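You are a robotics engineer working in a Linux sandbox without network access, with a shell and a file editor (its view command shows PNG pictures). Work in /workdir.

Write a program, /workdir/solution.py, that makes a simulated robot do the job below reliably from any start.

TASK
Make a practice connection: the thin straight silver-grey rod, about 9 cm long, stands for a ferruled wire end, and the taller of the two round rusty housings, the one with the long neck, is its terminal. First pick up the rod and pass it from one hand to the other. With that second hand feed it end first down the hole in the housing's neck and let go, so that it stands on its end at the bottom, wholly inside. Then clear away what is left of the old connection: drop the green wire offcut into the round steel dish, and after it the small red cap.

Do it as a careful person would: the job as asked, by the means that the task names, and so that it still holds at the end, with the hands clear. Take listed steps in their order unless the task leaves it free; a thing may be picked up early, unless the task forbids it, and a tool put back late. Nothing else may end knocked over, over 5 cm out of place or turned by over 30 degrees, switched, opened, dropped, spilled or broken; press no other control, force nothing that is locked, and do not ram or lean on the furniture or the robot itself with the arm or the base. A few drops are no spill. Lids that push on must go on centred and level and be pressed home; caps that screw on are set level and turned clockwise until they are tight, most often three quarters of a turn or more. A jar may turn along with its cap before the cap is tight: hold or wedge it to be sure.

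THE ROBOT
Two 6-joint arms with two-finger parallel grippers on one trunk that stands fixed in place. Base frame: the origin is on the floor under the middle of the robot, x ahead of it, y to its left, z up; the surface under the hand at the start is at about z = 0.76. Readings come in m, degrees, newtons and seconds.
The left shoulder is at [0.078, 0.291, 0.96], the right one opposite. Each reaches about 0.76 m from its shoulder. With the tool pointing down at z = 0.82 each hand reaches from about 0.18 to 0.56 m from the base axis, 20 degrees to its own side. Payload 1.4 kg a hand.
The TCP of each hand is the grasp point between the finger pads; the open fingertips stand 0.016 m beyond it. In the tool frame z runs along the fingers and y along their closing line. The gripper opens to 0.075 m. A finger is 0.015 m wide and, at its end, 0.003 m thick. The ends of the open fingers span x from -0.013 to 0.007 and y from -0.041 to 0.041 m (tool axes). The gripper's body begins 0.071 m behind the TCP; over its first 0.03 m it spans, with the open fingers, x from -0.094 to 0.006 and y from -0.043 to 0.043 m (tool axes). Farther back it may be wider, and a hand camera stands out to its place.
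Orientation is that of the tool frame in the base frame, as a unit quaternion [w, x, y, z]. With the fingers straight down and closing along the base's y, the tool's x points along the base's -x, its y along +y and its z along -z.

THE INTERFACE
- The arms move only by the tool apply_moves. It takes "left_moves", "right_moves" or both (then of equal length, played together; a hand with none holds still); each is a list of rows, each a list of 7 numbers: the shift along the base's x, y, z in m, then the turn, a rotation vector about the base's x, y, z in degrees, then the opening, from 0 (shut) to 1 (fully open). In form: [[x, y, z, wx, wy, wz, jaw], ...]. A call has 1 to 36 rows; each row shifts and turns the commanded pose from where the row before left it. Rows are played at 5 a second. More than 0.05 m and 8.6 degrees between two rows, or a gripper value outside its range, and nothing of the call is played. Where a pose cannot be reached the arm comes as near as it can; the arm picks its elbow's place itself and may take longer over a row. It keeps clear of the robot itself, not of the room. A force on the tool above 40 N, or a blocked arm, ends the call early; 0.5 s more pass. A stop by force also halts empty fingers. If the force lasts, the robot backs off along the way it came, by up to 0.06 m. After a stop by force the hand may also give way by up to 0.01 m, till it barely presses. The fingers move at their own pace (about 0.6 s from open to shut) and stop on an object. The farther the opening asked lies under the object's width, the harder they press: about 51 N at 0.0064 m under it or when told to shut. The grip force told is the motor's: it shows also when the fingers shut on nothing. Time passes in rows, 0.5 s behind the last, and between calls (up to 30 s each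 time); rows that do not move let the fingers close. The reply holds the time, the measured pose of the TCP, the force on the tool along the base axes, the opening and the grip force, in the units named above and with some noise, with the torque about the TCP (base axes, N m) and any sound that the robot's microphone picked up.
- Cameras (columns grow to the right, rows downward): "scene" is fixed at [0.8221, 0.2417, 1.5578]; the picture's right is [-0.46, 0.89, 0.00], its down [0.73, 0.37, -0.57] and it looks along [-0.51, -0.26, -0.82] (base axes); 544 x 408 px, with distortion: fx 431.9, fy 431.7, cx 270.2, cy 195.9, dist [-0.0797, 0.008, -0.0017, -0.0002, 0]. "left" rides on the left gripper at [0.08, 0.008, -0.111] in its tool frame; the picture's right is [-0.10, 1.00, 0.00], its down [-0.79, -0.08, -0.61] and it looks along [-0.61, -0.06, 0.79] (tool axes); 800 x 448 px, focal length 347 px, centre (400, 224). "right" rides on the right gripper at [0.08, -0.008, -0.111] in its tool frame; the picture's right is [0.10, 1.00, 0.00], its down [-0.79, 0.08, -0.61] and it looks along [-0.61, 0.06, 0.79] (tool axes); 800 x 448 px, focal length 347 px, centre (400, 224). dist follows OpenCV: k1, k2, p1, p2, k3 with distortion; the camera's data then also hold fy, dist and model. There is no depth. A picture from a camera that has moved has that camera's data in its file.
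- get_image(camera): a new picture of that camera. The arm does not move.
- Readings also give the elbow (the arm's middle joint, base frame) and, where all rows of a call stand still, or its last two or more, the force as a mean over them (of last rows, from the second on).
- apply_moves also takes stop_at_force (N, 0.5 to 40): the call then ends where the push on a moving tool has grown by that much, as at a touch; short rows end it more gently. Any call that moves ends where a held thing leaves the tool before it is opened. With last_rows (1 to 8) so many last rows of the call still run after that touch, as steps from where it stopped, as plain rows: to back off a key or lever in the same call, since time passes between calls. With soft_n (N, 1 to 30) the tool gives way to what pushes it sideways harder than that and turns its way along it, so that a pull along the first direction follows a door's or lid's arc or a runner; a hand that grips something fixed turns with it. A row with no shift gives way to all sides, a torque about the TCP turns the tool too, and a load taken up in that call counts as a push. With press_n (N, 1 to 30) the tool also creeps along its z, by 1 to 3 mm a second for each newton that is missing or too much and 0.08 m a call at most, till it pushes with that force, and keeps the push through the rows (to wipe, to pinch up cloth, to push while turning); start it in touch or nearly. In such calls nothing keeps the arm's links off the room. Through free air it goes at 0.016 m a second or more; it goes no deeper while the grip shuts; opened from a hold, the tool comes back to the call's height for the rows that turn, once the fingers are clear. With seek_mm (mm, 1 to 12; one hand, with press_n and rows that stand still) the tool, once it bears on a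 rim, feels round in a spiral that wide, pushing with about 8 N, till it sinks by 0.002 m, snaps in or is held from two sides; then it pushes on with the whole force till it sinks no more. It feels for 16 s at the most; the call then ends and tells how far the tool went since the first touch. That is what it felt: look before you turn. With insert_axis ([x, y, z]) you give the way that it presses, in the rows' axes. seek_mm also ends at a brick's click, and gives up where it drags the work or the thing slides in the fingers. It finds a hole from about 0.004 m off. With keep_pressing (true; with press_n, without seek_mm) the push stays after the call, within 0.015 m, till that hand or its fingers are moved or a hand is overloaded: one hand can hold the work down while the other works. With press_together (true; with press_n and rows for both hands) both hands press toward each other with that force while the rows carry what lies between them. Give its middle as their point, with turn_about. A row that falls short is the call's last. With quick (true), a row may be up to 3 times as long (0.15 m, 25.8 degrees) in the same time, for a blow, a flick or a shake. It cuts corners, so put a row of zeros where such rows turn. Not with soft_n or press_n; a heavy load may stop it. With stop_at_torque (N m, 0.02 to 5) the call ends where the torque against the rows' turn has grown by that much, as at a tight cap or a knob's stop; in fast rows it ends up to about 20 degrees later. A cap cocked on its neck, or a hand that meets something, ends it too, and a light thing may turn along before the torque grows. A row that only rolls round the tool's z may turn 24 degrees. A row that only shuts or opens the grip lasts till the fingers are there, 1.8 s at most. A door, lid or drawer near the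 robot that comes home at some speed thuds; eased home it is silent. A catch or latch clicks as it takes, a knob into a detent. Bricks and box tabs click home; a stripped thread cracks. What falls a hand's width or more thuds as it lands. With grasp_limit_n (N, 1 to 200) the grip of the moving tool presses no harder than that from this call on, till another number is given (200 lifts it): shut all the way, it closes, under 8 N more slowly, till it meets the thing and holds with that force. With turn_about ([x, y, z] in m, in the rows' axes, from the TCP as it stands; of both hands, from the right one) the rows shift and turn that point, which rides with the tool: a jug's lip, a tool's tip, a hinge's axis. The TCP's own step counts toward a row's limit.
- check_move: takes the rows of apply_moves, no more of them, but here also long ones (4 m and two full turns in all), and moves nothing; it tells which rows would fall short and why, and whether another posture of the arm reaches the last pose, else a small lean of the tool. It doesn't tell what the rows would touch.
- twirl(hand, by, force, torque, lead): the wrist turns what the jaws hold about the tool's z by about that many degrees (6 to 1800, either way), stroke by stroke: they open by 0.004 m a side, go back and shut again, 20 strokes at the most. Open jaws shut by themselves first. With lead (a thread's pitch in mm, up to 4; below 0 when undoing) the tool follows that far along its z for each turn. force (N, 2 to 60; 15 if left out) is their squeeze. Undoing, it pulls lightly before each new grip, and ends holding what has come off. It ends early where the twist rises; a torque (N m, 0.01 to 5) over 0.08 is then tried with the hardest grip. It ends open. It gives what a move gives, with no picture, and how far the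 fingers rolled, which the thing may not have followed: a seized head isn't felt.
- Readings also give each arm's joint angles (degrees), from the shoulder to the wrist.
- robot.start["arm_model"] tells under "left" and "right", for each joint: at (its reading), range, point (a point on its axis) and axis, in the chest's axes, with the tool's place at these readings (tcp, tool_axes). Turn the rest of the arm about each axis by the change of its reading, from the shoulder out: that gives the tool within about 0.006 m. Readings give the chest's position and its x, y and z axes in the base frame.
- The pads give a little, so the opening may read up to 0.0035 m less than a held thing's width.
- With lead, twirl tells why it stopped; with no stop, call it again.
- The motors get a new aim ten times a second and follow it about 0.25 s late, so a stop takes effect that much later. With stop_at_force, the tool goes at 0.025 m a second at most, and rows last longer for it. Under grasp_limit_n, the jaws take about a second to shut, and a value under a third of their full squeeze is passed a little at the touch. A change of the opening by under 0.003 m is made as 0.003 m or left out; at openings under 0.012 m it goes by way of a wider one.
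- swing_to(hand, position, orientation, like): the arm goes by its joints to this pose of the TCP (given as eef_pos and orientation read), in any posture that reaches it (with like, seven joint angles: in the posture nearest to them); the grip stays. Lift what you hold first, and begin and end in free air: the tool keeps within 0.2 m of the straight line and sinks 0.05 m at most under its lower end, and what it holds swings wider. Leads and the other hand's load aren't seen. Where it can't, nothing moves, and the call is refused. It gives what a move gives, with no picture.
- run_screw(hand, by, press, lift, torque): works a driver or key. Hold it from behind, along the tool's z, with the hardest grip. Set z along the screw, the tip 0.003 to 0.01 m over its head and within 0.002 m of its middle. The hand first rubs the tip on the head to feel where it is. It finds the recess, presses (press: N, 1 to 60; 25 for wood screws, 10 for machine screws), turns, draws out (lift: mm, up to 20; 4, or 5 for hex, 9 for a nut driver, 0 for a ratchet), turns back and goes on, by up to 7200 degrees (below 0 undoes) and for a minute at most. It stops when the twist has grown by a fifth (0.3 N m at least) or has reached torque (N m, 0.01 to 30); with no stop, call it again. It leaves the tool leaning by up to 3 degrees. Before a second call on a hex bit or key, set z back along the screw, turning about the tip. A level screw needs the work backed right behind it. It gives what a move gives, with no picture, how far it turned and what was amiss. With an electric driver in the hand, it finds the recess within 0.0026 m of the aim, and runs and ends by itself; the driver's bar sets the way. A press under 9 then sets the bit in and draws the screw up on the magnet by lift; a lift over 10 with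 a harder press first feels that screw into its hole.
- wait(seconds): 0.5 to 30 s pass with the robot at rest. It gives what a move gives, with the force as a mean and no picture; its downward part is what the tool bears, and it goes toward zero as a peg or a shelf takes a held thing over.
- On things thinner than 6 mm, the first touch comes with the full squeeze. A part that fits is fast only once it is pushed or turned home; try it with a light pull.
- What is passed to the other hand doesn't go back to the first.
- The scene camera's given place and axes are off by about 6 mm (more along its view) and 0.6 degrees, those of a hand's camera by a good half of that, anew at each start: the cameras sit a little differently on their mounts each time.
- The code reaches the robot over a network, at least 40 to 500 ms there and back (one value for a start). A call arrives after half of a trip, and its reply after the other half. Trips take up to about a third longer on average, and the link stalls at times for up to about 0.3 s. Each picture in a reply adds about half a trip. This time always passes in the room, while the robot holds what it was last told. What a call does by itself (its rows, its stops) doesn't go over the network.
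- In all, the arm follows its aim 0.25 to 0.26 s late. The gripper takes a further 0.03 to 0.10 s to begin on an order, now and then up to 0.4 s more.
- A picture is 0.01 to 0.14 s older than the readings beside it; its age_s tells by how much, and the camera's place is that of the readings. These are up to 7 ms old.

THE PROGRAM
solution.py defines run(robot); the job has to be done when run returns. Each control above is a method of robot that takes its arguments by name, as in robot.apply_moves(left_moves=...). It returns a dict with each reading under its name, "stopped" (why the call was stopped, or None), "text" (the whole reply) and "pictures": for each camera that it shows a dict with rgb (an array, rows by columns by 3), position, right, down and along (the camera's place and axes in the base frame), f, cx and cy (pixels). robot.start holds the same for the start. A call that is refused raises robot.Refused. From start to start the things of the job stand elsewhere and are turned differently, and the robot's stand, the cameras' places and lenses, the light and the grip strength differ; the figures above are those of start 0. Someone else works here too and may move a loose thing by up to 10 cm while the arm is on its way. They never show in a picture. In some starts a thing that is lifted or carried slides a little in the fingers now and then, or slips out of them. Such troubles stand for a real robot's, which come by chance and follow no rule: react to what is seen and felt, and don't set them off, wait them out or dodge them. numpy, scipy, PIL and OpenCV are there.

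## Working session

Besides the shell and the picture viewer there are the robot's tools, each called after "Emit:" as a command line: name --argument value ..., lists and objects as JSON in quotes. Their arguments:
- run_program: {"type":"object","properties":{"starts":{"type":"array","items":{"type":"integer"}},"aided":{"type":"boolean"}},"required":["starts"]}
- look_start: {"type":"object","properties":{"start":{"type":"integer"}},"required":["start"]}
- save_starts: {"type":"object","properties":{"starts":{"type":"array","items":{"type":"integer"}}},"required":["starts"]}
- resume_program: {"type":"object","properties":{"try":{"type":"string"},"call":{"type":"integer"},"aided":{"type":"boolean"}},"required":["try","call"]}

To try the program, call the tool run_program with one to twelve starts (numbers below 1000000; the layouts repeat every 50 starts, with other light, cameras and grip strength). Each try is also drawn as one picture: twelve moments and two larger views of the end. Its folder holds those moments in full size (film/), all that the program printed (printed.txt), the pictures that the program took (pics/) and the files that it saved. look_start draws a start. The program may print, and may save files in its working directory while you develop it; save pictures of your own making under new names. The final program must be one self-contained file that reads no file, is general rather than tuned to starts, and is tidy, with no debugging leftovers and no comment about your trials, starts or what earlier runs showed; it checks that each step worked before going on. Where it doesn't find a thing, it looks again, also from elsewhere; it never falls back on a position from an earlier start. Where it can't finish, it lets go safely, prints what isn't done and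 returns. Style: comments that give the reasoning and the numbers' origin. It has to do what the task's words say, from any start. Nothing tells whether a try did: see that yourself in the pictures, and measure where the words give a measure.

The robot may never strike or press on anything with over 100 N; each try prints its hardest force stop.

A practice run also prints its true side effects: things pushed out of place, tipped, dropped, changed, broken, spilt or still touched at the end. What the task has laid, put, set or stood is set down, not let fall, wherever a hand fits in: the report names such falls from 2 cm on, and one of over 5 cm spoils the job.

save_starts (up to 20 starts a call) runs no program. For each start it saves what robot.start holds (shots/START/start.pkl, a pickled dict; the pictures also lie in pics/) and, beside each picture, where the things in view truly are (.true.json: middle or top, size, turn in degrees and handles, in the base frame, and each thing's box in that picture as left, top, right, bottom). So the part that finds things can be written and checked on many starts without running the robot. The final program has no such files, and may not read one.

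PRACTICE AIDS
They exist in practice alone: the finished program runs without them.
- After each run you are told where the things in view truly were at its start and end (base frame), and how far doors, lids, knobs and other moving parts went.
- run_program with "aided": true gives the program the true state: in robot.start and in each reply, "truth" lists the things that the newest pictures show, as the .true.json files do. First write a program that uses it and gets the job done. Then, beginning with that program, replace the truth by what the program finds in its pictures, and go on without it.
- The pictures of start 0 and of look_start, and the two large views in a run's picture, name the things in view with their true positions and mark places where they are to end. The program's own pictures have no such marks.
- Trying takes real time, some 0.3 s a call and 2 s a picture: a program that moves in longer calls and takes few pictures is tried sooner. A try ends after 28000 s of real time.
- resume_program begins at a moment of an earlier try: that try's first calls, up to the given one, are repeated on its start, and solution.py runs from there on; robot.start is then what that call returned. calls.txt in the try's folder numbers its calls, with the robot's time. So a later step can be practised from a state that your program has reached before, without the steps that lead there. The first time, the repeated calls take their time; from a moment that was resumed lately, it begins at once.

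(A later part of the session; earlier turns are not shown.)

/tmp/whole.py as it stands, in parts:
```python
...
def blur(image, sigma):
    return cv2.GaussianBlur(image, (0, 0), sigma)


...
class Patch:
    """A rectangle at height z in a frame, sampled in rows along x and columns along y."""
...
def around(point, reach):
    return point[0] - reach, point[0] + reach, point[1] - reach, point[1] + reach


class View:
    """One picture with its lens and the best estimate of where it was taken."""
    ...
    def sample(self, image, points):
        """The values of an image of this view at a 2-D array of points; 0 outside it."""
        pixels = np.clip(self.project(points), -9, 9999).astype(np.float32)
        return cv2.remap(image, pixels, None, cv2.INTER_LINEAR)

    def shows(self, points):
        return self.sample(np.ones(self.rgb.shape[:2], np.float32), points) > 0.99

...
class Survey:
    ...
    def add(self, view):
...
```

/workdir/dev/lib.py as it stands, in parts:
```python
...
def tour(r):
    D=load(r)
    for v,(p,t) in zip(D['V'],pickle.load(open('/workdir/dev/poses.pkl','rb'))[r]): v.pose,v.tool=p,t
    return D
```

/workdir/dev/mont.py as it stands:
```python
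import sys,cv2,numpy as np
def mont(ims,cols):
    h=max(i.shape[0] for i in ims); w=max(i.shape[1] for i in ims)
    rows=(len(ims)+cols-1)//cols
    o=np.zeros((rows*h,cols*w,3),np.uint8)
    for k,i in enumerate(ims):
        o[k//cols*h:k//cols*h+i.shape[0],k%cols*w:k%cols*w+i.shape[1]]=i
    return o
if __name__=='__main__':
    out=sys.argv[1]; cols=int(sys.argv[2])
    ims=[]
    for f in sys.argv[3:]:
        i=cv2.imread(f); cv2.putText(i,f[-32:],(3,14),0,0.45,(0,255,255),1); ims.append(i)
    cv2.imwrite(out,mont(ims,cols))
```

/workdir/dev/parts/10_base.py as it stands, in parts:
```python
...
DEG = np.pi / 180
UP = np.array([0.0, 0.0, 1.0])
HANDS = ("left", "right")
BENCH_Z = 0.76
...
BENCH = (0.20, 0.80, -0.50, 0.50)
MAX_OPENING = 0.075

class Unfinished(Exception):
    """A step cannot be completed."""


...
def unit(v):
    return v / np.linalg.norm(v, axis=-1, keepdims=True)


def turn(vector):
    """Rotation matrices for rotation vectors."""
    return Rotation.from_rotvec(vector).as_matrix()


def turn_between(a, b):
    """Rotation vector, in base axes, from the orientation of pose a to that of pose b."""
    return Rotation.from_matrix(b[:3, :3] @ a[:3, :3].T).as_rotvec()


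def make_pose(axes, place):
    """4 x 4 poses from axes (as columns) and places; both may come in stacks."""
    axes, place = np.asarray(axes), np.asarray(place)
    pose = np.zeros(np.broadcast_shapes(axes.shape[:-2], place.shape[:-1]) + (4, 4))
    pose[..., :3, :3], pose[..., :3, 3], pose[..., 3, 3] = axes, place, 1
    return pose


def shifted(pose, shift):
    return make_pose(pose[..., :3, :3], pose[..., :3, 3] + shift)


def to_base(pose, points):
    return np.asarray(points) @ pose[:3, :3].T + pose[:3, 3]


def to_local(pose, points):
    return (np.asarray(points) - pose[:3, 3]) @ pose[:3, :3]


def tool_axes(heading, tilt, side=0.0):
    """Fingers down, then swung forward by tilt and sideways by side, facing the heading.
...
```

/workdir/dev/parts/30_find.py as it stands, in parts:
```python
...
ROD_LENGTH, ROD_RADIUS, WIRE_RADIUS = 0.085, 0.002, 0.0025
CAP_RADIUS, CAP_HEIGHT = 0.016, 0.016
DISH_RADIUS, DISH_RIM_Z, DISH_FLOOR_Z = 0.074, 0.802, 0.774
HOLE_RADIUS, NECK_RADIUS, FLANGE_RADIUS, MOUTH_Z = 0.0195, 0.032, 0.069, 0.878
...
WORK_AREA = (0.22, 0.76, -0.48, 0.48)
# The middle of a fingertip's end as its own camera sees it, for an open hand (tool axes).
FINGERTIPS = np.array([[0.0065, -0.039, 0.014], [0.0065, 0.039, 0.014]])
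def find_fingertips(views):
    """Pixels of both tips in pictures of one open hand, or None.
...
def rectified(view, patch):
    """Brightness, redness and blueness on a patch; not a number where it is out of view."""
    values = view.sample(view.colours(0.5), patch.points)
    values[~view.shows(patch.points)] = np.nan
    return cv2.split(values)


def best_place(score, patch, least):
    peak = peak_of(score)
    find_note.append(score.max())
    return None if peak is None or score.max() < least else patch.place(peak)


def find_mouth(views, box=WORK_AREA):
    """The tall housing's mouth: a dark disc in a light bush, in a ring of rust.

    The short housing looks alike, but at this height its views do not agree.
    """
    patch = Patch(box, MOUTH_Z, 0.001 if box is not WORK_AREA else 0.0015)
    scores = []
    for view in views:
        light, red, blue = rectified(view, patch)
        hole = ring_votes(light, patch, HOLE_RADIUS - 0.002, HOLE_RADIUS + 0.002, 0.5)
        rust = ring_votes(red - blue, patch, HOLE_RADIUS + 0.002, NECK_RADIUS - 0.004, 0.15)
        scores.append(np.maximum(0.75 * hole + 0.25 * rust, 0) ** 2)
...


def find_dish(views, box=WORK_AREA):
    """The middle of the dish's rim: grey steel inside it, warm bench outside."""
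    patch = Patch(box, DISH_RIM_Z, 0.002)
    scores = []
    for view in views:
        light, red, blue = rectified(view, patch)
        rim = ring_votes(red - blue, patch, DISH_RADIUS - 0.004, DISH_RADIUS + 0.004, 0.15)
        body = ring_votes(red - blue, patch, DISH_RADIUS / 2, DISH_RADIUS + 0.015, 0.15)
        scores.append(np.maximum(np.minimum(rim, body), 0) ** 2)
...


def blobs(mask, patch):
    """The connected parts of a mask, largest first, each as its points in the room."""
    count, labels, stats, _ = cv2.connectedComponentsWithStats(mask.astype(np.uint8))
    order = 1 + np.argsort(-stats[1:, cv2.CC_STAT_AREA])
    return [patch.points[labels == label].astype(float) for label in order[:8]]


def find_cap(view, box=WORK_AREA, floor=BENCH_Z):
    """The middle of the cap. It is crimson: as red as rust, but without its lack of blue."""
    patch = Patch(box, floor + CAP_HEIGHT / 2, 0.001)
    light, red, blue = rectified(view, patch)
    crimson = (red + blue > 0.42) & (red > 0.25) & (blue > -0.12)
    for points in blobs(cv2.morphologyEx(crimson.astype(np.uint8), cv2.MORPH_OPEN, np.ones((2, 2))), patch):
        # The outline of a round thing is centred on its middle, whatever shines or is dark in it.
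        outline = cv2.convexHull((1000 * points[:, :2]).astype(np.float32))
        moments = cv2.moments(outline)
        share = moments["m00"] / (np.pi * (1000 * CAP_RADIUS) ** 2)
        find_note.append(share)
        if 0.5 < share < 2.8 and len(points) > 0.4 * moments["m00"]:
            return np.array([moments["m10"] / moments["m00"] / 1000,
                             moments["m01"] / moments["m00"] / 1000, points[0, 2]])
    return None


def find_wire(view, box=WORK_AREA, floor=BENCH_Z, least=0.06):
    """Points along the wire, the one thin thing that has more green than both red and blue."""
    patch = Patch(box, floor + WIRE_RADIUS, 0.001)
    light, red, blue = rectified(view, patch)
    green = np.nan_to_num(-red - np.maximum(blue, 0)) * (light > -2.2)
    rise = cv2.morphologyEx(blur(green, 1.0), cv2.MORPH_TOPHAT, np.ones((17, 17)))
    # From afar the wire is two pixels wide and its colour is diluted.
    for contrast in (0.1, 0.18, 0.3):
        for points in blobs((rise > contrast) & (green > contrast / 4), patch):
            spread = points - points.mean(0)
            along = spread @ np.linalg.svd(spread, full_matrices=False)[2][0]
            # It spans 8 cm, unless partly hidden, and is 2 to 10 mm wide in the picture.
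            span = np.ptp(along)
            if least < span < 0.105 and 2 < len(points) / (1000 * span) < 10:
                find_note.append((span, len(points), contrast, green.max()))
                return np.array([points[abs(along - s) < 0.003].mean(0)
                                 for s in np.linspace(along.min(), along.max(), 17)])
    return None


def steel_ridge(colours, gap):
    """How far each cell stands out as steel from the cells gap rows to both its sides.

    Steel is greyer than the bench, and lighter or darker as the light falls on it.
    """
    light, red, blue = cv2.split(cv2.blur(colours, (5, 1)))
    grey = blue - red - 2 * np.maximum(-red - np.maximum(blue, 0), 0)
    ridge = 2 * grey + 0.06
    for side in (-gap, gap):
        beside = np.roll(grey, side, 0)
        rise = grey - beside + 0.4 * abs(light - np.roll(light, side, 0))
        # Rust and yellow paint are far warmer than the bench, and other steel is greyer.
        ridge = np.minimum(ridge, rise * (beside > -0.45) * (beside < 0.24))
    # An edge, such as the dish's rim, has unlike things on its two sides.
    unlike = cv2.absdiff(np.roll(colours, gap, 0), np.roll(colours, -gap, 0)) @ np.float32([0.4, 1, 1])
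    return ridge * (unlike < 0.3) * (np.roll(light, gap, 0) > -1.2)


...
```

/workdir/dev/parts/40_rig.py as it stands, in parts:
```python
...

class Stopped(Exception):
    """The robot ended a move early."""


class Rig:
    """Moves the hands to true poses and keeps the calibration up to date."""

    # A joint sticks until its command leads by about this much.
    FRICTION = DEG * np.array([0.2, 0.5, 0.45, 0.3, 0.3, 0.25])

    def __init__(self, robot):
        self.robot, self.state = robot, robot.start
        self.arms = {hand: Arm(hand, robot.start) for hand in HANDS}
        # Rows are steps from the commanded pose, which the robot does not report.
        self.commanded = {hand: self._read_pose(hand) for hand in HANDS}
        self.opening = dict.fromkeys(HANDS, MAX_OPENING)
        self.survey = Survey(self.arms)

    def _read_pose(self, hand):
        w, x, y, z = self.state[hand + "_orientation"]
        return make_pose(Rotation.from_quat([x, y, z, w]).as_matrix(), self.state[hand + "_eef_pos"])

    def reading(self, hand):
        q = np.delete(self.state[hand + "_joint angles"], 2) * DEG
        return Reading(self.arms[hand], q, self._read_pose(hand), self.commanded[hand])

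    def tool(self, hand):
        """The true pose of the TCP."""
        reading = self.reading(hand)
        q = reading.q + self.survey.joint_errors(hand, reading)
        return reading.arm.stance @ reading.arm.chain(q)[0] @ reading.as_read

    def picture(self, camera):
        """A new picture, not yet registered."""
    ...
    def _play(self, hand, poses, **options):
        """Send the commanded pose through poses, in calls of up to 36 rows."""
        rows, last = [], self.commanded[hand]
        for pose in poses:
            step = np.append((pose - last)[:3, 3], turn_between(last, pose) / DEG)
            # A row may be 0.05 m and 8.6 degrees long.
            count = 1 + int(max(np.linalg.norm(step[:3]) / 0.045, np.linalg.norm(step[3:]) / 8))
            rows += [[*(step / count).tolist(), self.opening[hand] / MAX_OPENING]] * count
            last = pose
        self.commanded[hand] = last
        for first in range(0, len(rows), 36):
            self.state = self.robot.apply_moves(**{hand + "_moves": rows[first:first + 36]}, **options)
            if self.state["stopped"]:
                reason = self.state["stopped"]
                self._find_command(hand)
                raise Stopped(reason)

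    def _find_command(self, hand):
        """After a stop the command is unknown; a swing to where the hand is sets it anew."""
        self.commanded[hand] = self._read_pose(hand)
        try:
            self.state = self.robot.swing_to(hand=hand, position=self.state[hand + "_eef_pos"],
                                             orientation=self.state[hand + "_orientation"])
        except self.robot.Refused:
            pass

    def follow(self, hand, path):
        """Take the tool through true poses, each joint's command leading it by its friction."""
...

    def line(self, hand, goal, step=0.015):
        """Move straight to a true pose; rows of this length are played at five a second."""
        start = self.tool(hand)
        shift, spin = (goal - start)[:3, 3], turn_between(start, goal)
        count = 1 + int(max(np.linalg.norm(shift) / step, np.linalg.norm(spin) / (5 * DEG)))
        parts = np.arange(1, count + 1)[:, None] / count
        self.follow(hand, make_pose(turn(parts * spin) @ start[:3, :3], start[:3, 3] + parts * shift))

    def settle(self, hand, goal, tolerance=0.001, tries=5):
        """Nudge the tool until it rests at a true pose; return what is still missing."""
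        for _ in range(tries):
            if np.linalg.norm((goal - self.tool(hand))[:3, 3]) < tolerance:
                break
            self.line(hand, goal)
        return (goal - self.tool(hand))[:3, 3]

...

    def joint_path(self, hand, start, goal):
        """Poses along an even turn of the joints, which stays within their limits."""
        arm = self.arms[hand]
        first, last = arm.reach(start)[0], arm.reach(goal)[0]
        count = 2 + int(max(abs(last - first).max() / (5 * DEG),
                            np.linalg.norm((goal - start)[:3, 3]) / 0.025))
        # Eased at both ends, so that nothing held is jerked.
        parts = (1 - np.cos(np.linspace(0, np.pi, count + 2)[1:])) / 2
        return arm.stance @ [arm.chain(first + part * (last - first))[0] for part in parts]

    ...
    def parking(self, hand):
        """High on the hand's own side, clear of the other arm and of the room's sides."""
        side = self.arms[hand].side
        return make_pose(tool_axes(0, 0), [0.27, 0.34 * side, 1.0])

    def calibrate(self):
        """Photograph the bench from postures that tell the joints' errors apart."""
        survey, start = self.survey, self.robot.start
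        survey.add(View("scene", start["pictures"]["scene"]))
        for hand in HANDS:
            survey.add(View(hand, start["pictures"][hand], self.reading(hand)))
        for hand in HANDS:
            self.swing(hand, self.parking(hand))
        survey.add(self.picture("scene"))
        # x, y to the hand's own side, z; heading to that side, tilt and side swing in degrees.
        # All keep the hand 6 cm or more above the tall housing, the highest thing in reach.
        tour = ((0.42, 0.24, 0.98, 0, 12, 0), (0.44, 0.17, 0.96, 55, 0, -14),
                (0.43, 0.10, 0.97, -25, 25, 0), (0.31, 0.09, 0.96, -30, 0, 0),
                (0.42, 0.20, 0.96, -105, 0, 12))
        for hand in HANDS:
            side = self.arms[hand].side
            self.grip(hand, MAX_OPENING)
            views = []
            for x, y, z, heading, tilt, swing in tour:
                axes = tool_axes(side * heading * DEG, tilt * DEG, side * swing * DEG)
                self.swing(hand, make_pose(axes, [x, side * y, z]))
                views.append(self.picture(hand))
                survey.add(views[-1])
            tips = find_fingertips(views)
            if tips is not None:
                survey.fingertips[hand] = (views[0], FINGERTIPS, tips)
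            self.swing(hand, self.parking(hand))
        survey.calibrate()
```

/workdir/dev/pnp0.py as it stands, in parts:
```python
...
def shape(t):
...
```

View /workdir/view/a.png

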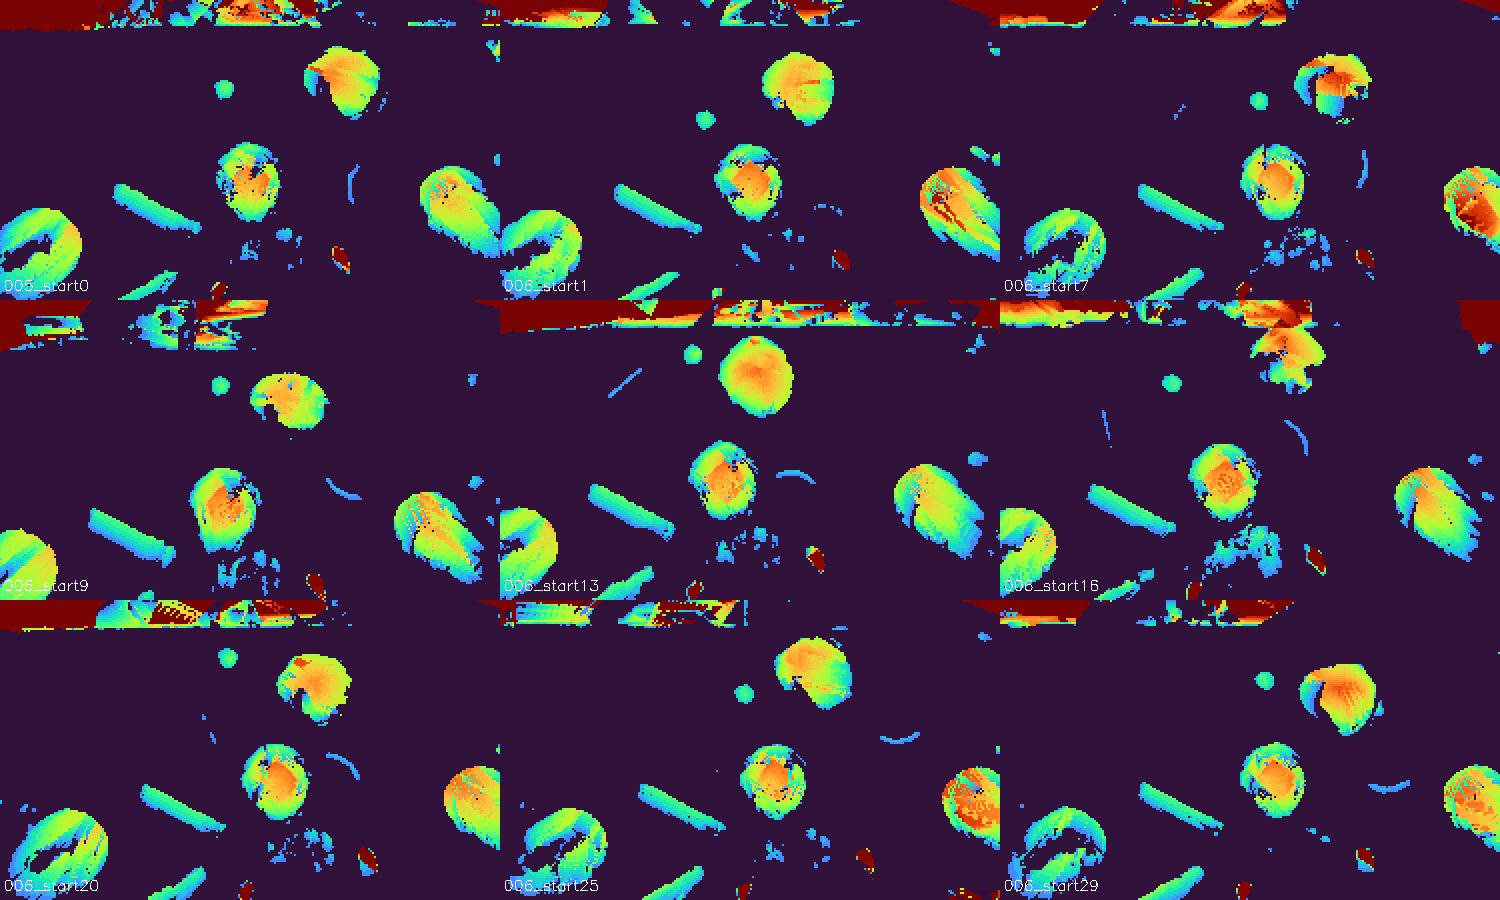

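```bash
cd /workdir; python3 - <<'E'
p='dev/parts/30_find.py'; s=open(p).read()
s=s[:s.index('def steel_ridge(')]+'''def steel_ridge(colours, gap, on_bench):
    """How far each cell stands out as steel from the cells gap rows to both its sides.

    Steel is greyer than bench and rust, and lighter or darker as the light falls on it.
    """
    seen = cv2.erode(np.isfinite(colours[..., 0]).astype(np.uint8), np.ones((2 * gap + 1, 5)))
    colours = cv2.blur(np.nan_to_num(colours), (5, 1))
    light, red, blue = cv2.split(colours)
    grey = blue - red - 2 * np.maximum(-red - np.maximum(blue, 0), 0)
    ridge = 2 * grey + 0.06
    for side in (-gap, gap):
        beside = np.roll(grey, side, 0)
        ridge = np.minimum(ridge, grey - beside + 0.4 * abs(light - np.roll(light, side, 0)))
        if on_bench:
            # Rust and yellow paint are far warmer than the bench, and the fingers darker.
            ridge *= (beside > -0.45) & (beside < 0.24) & (np.roll(light, side, 0) > -1.2)
    if on_bench:
        # An edge, such as the dish's rim, has unlike things on its two sides.
        ridge *= abs(np.roll(colours, gap, 0) - np.roll(colours, -gap, 0)) @ np.float32([0.4, 1, 1]) < 0.3
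    return ridge * seen


def trace_rod(view, patch, least, hidden=None):
    """Both ends of a straight steel line in the patch's plane that is at least so long.

    With the cells that fingers hide given, the line has to aim at the patch's middle.
    """
    colours = np.dstack(rectified(view, patch))
    if hidden is not None:
        colours[hidden] = np.nan
    gap, cells = round(0.006 / patch.step), round(least / patch.step)

    def strip(middle, angle, half_length, half_width):
        """The ridge round a line through a cell, which runs along the middle row."""
        way = np.array([np.cos(angle), np.sin(angle)])
        across = np.array([-way[1], way[0]])
        warp = np.column_stack([way, across, middle - half_length * way - half_width * across])[::-1]
        values = cv2.warpAffine(colours, warp, (2 * half_length + 1, 2 * half_width + 1),
                                flags=cv2.INTER_LINEAR | cv2.WARP_INVERSE_MAP, borderValue=(np.nan,) * 3)
        return steel_ridge(values, gap, hidden is None), way, across

    centre = np.array(colours.shape[:2]) / 2
    reach = int(np.linalg.norm(centre))
    width = reach if hidden is None else 3 * gap
    lines = []
    for angle in np.arange(0, 180, 3) * DEG:
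        ridge, way, across = strip(centre, angle, reach, width)
        ridge = np.clip(ridge[gap:-gap] / 0.12, -0.3, 1) + 0.1 * np.clip(ridge[gap:-gap], 0, 0.4)
        share = cv2.blur(ridge, (cells, 1))
        row, column = np.unravel_index(share.argmax(), share.shape)
        lines.append((share.max(), angle, centre + (column - reach) * way + (row + gap - width) * across))
    half = round(0.1 / patch.step)
    offsets = np.arange(-half, half + 1)
    for share, angle, middle in sorted(lines, key=lambda line: -line[0])[:12]:
        if share < 0.8:
            break
        for _ in range(3):
            ridge, way, across = strip(middle, angle, half, 2 * gap)
            ridge = np.maximum(ridge[gap + 1:3 * gap], 0)
            strength = cv2.blur(ridge, (1, 3))[gap // 2:gap + gap // 2].max(0)
            # The rod is the stretch that gathers the most beyond 40 % of its usual strength.
            usual = np.median(strength[abs(offsets) < cells / 2])
            gathered = np.cumsum(np.minimum(strength, 0.8 * usual) - 0.4 * usual)
            first, last = gathered[:half - 2].argmin(), half + 2 + gathered[half + 2:].argmax()
            weights = np.maximum(ridge[:, first + 1:last] - 0.3 * usual, 0)
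            drift = np.arange(1 - gap, gap) @ weights / (weights.sum(0) + 1e-9)
            slope, shift = np.polyfit(offsets[first + 1:last], drift, 1, w=np.sqrt(weights.sum(0)) + 1e-4)
            ends = np.array([middle + s * way + (shift + slope * s) * across
                             for s in offsets[[first, last]] + 0.5])
            middle, angle = ends.mean(0), angle + np.arctan(slope)
        span = np.linalg.norm(ends[1] - ends[0]) * patch.step
        find_note.append((share, usual, span))
        if least < span < ROD_LENGTH + 0.01:
            return patch.place(ends)
    return None


def find_rod(view, box=WORK_AREA, floor=BENCH_Z, least=0.078):
    """Points along the rod as it lies."""
    ends = trace_rod(view, Patch(box, floor + ROD_RADIUS, 0.002 if box[1] - box[0] > 0.3 else 0.001), least)
    return None if ends is None else np.linspace(*ends, 17)


def find_held_rod(view, tool):
    """The root and the tip of the rod that another hand holds, in that hand's axes.

    The rod lies in the plane between the pads and sticks out ahead of the fingers.
    """
    plane = make_pose(tool[:3, :3] @ turn([np.pi / 2, 0, 0]), to_base(tool, PINCH))
    patch = Patch(around((0, 0), 0.1), 0, 0.001, plane)
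    local = to_local(tool, patch.points)
    ends = trace_rod(view, patch, 0.022, hidden=(local[..., 0] < 0.011) & (local[..., 2] < 0.02))
    if ends is None:
        return None
    near, tip = sorted(to_local(tool, ends), key=lambda end: np.linalg.norm(end - PINCH))
    way = unit(tip - near)
    if np.linalg.norm(near - PINCH) > 0.03 or not view.shows(to_base(tool, [[tip + 0.006 * way]])).all():
        return None
    # Blur adds about a millimetre at the end.
    return tip - np.outer([ROD_LENGTH + 0.001, 0.001], way)


def find_clutter(views):
    """Upright pillars (x, y, top) that cover whatever stands on the bench.

    Space is free where two pictures see the bench's colours through it.
    """
    patch = Patch((0.33, *BENCH[1:]), BENCH_Z, 0.004)
    masks = []
    for view in views:
        light, red, blue = cv2.split(view.colours(1.2))
        bench = (light > -0.9) & (red > -0.14) & (red < 0.16) & (blue > -0.35) & (blue - red < 0.2)
        masks.append(cv2.erode(bench.astype(np.uint8), np.ones((5, 5))))
    solid, top = np.ones(patch.points.shape[:2], bool), np.zeros(patch.points.shape[:2], np.float32)
    for height in np.arange(0.004, 0.2, 0.006):
        points = patch.points + np.float32([0, 0, height])
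        solid &= sum(view.sample(mask, points) for view, mask in zip(views, masks)) < 2
        top[solid] = height
    # Specks and low patches are dirt or shade.
    top = cv2.dilate(cv2.morphologyEx(top, cv2.MORPH_OPEN, np.ones((3, 3))), np.ones((3, 3)))[1::3, 1::3]
    return (patch.points[1::3, 1::3] + top[..., None] * UP)[top > 0.012]
'''
s=s.replace('''# The middle of a fingertip's end''','''# Where the pads meet a thin thing that is picked off the bench (tool axes).
PINCH = np.array([0.001, 0, 0.0125])
# The middle of a fingertip's end''')
# one signature for the three loose things
old=s[s.index('def find_cap('):s.index('def find_wire(')]
new='''def find_cap(view, box=WORK_AREA, floor=BENCH_Z, least=0.022):
    """The cap's middle, as a list of one point. It is as red as rust, but not short of blue."""
    # Its wall is in shade, so most of what shows of it is the upper half.
    patch = Patch(box, floor + 0.75 * CAP_HEIGHT, 0.001)
    light, red, blue = rectified(view, patch)
    crimson = (red + blue > 0.42) & (red > 0.25) & (blue > -0.12)
    for points in blobs(cv2.morphologyEx(crimson.astype(np.uint8), cv2.MORPH_OPEN, np.ones((3, 3))), patch):
        # The outline is centred on its middle, whatever shines or is dark inside (in mm).
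        outline = cv2.moments(cv2.convexHull((1000 * points[:, :2]).astype(np.float32)))
        area = outline["m00"]
        if least < np.sqrt(4 * area / np.pi) / 1000 < 3.4 * CAP_RADIUS and len(points) > 0.4 * area:
            return np.array([[outline["m10"] / area / 1000, outline["m01"] / area / 1000,
                              floor + CAP_HEIGHT / 2]])
    return None


'''
s=s.replace(old,new)
s=s.replace("patch = Patch(box, MOUTH_Z, 0.001 if box is not WORK_AREA else 0.0015)","patch = Patch(box, MOUTH_Z, 0.0015)")
s=s.replace('''    return best_place(np.sqrt(np.sum(scores, axis=0)), patch, 0.72)''','''    # One clear view scores 0.8 to 1, and nothing else over 0.6.
    return best_place(np.sqrt(np.sum(scores, axis=0)), patch, 0.72 if len(views) == 1 else 1.3)''')
s=s.replace('''    return best_place(np.sqrt(np.sum(scores, axis=0)), patch, 0.5)''','''    return best_place(np.sqrt(np.sum(scores, axis=0)), patch, 0.52 if len(views) == 1 else 0.9)''')
open(p,'w').write(s)

p='dev/parts/10_base.py'; s=open(p).read()
s=s.replace('''class Unfinished(Exception):
    """A step cannot be completed."""
''','''class Setback(Exception):
    """A step went wrong, and may be tried again."""


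class Unfinished(Exception):
    """A step cannot be completed."""
''')
s=s.replace('''    return np.asarray(points) @ pose[:3, :3].T + pose[:3, 3]
''','''    """Points given in a pose's axes; a stack of poses gives a stack of such lists."""
    if pose.ndim > 2:
        return np.asarray(points) @ pose[:, :3, :3].transpose(0, 2, 1) + pose[:, None, :3, 3]
    return np.asarray(points) @ pose[:3, :3].T + pose[:3, 3]
''')
s=s.replace('''def shifted(pose, shift):''','''def pose_with(axes, point, place):
    """Poses with these axes in which a point, given in those axes, lies at a place."""
    return make_pose(axes, place - (axes @ np.asarray(point)[..., None])[..., 0])


def shifted(pose, shift):''')
open(p,'w').write(s)

p='dev/parts/40_rig.py'; s=open(p).read()
s=s.replace('''class Stopped(Exception):
    """The robot ended a move early."""


''','')
old=s[s.index('        self.commanded[hand] = last\n'):s.index('    def _find_command')]
new='''        self.commanded[hand] = last
        reason = None
        for first in range(0, len(rows), 36):
            self.state = self.robot.apply_moves(**{hand + "_moves": rows[first:first + 36]}, **options)
            reason = self.state["stopped"]
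            if reason:
                break
        # Friction leaves the tool up to a centimetre behind its command.
        if not reason and np.linalg.norm((last - self._read_pose(hand))[:3, 3]) > 0.03:
            reason = "it fell short of its aim"
        if reason:
            self._find_command(hand)
            raise Setback(f"the {hand} arm stopped: {reason}")

'''
s=s.replace(old,new)
old=s[s.index('    def line(self'):s.index('    def settle(')]
new='''    def line(self, hand, goal, step=0.015):
        self.follow(hand, straight_path(self.tool(hand), goal, step))

'''
s=s.replace(old,new)
s=s.replace('''class Rig:
''','''def straight_path(start, goal, step):
    """Poses on the straight way between two; they are played at five a second."""
    shift, spin = (goal - start)[:3, 3], turn_between(start, goal)
    count = 1 + int(max(np.linalg.norm(shift) / step, np.linalg.norm(spin) / (5 * DEG)))
    parts = np.arange(1, count + 1)[:, None] / count
    return make_pose(turn(parts * spin) @ start[:3, :3], start[:3, 3] + parts * shift)


class Rig:
''')
s=s.replace('''        self.opening = dict.fromkeys(HANDS, MAX_OPENING)
''','''        self.opening = dict.fromkeys(HANDS, MAX_OPENING)
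''')
s=s.replace('''    def joint_path(''','''    def gap(self, hand):
        return self.state[hand + "_opening"]

    def joint_path(''')
old=s[s.index('    def calibrate(self):'):]
new='''    def tour(self, hand):
        """Poses that overlook the hand's half of the bench and tell its joints' errors apart."""
        # x, y to the hand's own side, z; heading to that side, tilt and side swing in degrees.
        # All keep the hand 6 cm or more above the tall housing, the highest thing in reach.
        stops = ((0.42, 0.24, 0.98, 0, 12, 0), (0.44, 0.17, 0.96, 55, 0, -14),
                 (0.43, 0.10, 0.97, -25, 25, 0), (0.31, 0.09, 0.96, -30, 0, 0),
                 (0.42, 0.20, 0.96, -105, 0, 12))
        side = self.arms[hand].side
        return [make_pose(tool_axes(side * heading * DEG, tilt * DEG, side * swing * DEG), [x, side * y, z])
                for x, y, z, heading, tilt, swing in stops]

    def calibrate(self):
        survey, start = self.survey, self.robot.start
        for hand in HANDS:
            survey.add(View(hand, start["pictures"][hand], self.reading(hand)))
        for hand in HANDS:
            self.swing(hand, self.parking(hand))
        survey.add(self.picture("scene"))
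        for hand in HANDS:
            views = []
            for pose in self.tour(hand):
                self.swing(hand, pose)
                views.append(self.picture(hand))
                survey.add(views[-1])
            tips = find_fingertips(views)
            if tips is not None:
                survey.fingertips[hand] = (views[0], FINGERTIPS, tips)
            self.swing(hand, self.parking(hand))
        survey.calibrate()
'''
s=s.replace(old,new)
open(p,'w').write(s)
E
cat > dev/parts/50_room.py <<'E'


# ---------------------------------------------------------------- what is in the way

def hand_balls(opening):
    """Balls (x, y, z, radius) in tool axes that outline the hand, from pictures of it.

    A finger is a wedge: straight in front, and sloping away at 45 degrees behind.
    """
    back = [[0.0155, -0.004, 0.003], [-0.002, -0.02, 0.005], [-0.01, -0.029, 0.007],
            [-0.03, -0.05, 0.014], [-0.042, -0.07, 0.019], [-0.055, -0.094, 0.024]]
    depths, edges, thicknesses = np.array(back)[::-1].T
    balls = []
    for z in np.append(np.arange(0.0155, -0.02, -0.005), [-0.03, -0.042, -0.055]):
        edge, y = np.interp(z, depths, edges), opening / 2 + np.interp(z, depths, thicknesses)
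        for x in np.linspace(0.007, edge, 2 - int(edge / 0.024)):
            balls += [[x, -y, z, 0], [x, y, z, 0]]
    balls += [[x, y, -0.08, 0.024] for x in (-0.078, -0.045, -0.012) for y in (-0.03, 0, 0.03)]
    # Motor, wrist, the camera and its bracket.
    return np.array(balls + [[-0.044, 0, -0.115, 0.04], [-0.044, 0, -0.166, 0.075],
                             [0.085, 0, -0.118, 0.03], [0.03, 0, -0.13, 0.025]])


def as_balls(points, radius):
    return np.column_stack([points, np.full(len(points), radius)])


def lowest(poses, balls):
    return (to_base(poses, balls[:, :3])[..., 2] - balls[:, 3]).min(-1)


class Room:
    """The things on the bench, as upright tubes: x, y, inner and outer radius, top."""

    def __init__(self, views):
        self.mouth, self.dish = find_mouth(views), find_dish(views)
        if self.mouth is None or self.dish is None:
            raise Setback("the tall housing or the dish is not to be seen")
        # The rusty stand overhangs the bench from 12 cm behind the housing on.
        self.far = self.mouth[0] + 0.12
        self.area = (WORK_AREA[0], self.far, *WORK_AREA[2:])
        caps = [cap[0] for cap in (find_cap(view, self.area) for view in views) if cap is not None]
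        self.cap = np.median(caps, axis=0) if caps else None
        # What has a shape of its own here may be moved, so it must not stay among the clutter.
        pillars = find_clutter(views)
        for place, reach in ((self.mouth, 0.095), (self.dish, 0.1), (self.cap, 0.035)):
            if place is not None:
                pillars = pillars[np.linalg.norm((pillars - place)[:, :2], axis=1) > reach]
        self.clutter = np.array([[x, y, -1, 0.008, top] for x, y, top in pillars
                                 if x < self.far + 0.01]).reshape(-1, 5)

    def refresh(self, view):
        """Take note of what has been moved; that is by 10 cm at most."""
        mouth = find_mouth([view], around(self.mouth, 0.15))
        dish = find_dish([view], around(self.dish, 0.2))
        self.mouth = self.mouth if mouth is None else mouth
        self.dish = self.dish if dish is None else dish
        if self.cap is not None:
            cap = find_cap(view, around(self.cap, 0.13))
            self.cap = self.cap if cap is None else cap[0]
        return mouth is not None, dish is not None

    def tubes(self):
        # The housing's neck, ribs and flange; the dish's wall, and its floor with the nuts on it.
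        tubes = [[*self.mouth[:2], HOLE_RADIUS, NECK_RADIUS, MOUTH_Z],
                 [*self.mouth[:2], HOLE_RADIUS, 0.05, 0.825],
                 [*self.mouth[:2], HOLE_RADIUS, FLANGE_RADIUS, 0.803],
                 [*self.dish[:2], 0.06, DISH_RADIUS + 0.001, DISH_RIM_Z],
                 [*self.dish[:2], -1, 0.06, DISH_FLOOR_Z + 0.008]]
        if self.cap is not None:
            tubes.append([*self.cap[:2], -1, CAP_RADIUS + 0.002, BENCH_Z + CAP_HEIGHT])
        return np.vstack([tubes, self.clutter])

    def distance(self, points, others=()):
        """From points to the nearest thing on the bench or the nearest of other balls.

        What is over 6 cm away does not matter, and the bench itself does not count.
        """
        x, y, z = np.moveaxis(points, -1, 0)
        nearest = np.minimum(self.far - x, 0.14)
        for cx, cy, inner, outer, top in self.tubes():
            near = (abs(x - cx) < outer + 0.14) & (abs(y - cy) < outer + 0.14) & (z < top + 0.14)
            out = np.hypot(x[near] - cx, y[near] - cy)
            beside = np.maximum(inner - out, out - outer)
            above = z[near] - top
            gap = np.hypot(np.maximum(beside, 0), np.maximum(above, 0)) + np.minimum(np.maximum(beside, above), 0)
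            nearest[near] = np.minimum(nearest[near], gap)
        for cx, cy, cz, radius in others:
            nearest = np.minimum(nearest, np.sqrt((x - cx) ** 2 + (y - cy) ** 2 + (z - cz) ** 2) - radius)
        return nearest

    def clearance(self, poses, balls, others=()):
        points = to_base(poses, balls[:, :3]).astype(np.float32)
        return (self.distance(points, others) - balls[:, 3]).min(-1)
E
```

```text
(no output)
```

```bash
cd /workdir; ls; ls dev dev/parts; cat dev/build.sh dev/rec.py dev/lib.py
```

```text
__pycache__
dev
pics
runs
shots
solution.py
start0
view
dev:
__pycache__
ba.py
build.sh
err.py
exp2.py
exp3.py
fit.py
kin.py
lib.py
lst.py
model.pkl
model.py
model2.py
mont.py
parts
pnp0.py
poses.pkl
rec.py

dev/parts:
10_base.py
20_survey.py
30_find.py
40_rig.py
50_room.py
#!/bin/bash
# build.sh [experiment.py] : dev build with recorder; "final" : clean build
cd /workdir
if [ "$1" = final ]; then cat dev/parts/*.py > solution.py; else cat dev/parts/*.py $1 dev/rec.py > solution.py; fi
python3 -m py_compile solution.py && wc -l solution.py


# ======== dev only
import pickle, traceback, time
np.set_printoptions(linewidth=200, suppress=True, precision=4)
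VIEWS = []; CALLS = []; RIGS = []
_vinit = View.__init__
def _vi(self, *a, **k):
    _vinit(self, *a, **k); self.tag = ' < '.join(f.name for f in reversed(traceback.extract_stack()[-7:-1]) if f.name not in ('picture', 'look', 'run', '_run', '<module>')); self.call = len(CALLS)
    self.truth = CALLS[-1][2].get('truth') if CALLS else None; self.tools = {h: RIGS[0].tool(h) for h in HANDS} if RIGS else None; VIEWS.append(self)
View.__init__ = _vi
_rinit = Rig.__init__
def _ri(self, *a, **k):
    _rinit(self, *a, **k); RIGS.append(self)
Rig.__init__ = _ri
class Rec:
    def __init__(s, r): s._r = r; s.start = r.start; s.Refused = r.Refused
    def __getattr__(s, n):
        def f(**k):
            try: o = getattr(s._r, n)(**k)
            except s.Refused as e: print('   [refused', len(CALLS), n, e, ']'); raise
            CALLS.append((n, k, {a: b for a, b in o.items() if a != 'pictures'}))
            if o.get('stopped'): print('   [stopped', len(CALLS), n, o['stopped'], ']')
            for key in o:
                if 'sound' in key or 'short' in key or 'heard' in key: print('   [note', len(CALLS), key, o[key], ']')
            return o
        return f
def truth(name):
    for c in reversed(CALLS):
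        for t in c[2].get('truth') or []:
            if name in t['name']: return t
_run = run
def run(robot):
    t0 = time.time()
    try: _run(Rec(robot))
    finally:
        out = []
        for v in VIEWS:
            d = {k: x for k, x in v.__dict__.items() if k not in ('rgb', 'bare', 'reading')}
            d['png'] = cv2.imencode('.png', v.rgb)[1]
            if v.reading is not None: d['rd'] = {k: x for k, x in v.reading.__dict__.items() if k != 'arm'}
            out.append(d)
        st = {k: x for k, x in robot.start.items() if k != 'pictures'}
        sv = RIGS[0].survey if RIGS else None
        pickle.dump(dict(views=out, calls=CALLS, start=st, x=sv and sv.x, tips=sv and {h: t[2] for h, t in sv.fingertips.items()}, extra=globals().get('EXTRA')), open('log.pkl', 'wb'))
        print('[real s', round(time.time() - t0), 'pictures', len(VIEWS), ']')
import glob,sys,pickle,os
src=''.join(open(f).read() for f in sorted(glob.glob('/workdir/dev/parts/*.py')))
open('/tmp/whole.py','w').write(src)
exec(compile(src,'/tmp/whole.py','exec'))
np.set_printoptions(linewidth=200,suppress=True,precision=3)
def quat(q): return Rotation.from_quat([q[1],q[2],q[3],q[0]]).as_matrix()
from mont import mont
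def load(run):
    D=pickle.load(open(f'/workdir/runs/{run}/log.pkl','rb')); V=[]
    arms={h:Arm(h,D['start']) for h in HANDS}
    for d in D['views']:
        v=View.__new__(View); v.__dict__.update(d); v.rgb=cv2.imdecode(d['png'],1); v.reading=None
        if 'rd' in d:
            v.reading=Reading.__new__(Reading); v.reading.__dict__.update(d['rd']); v.reading.arm=arms[v.camera]
        if v.bench_colour is None: v.learn_bench_colour()
        v.bare=v.bare_bench().astype(np.uint8); V.append(v)
    D['V']=V; D['arms']=arms
    return D
def bgr(v): return np.ascontiguousarray(v.rgb[...,::-1])
import json
def truths(s):
    th={}
    for c in ['scene','left','right']:
        for t in json.load(open(f'/workdir/shots/{s%50}/pics/000_{c}.true.json'))['things']:
            for k,n in (('rod','welding'),('wire','green wire'),('dish','parts dish'),('cap','red thread'),('housing','tall bearing')):
                if n in t['name']: th.setdefault(k,t)
    return th
TOURS=['005_start0']+[f'006_start{s}' for s in (1,7,9,13,16,20,25,29)]
find_note=[]
def redo(D,n=14):
    S=Survey(D['arms'])
    for v in D['V'][:n]:
        v.bench_colour=None; S.add(v)
    for h,i in(('left',4),('right',9)):
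        if h in D['tips']: S.fingertips[h]=(D['V'][i],FINGERTIPS,D['tips'][h])
    S.calibrate(); return S
def tour(r):
    D=load(r)
    for v,(p,t) in zip(D['V'],pickle.load(open('/workdir/dev/poses.pkl','rb'))[r]): v.pose,v.tool=p,t
    return D
```

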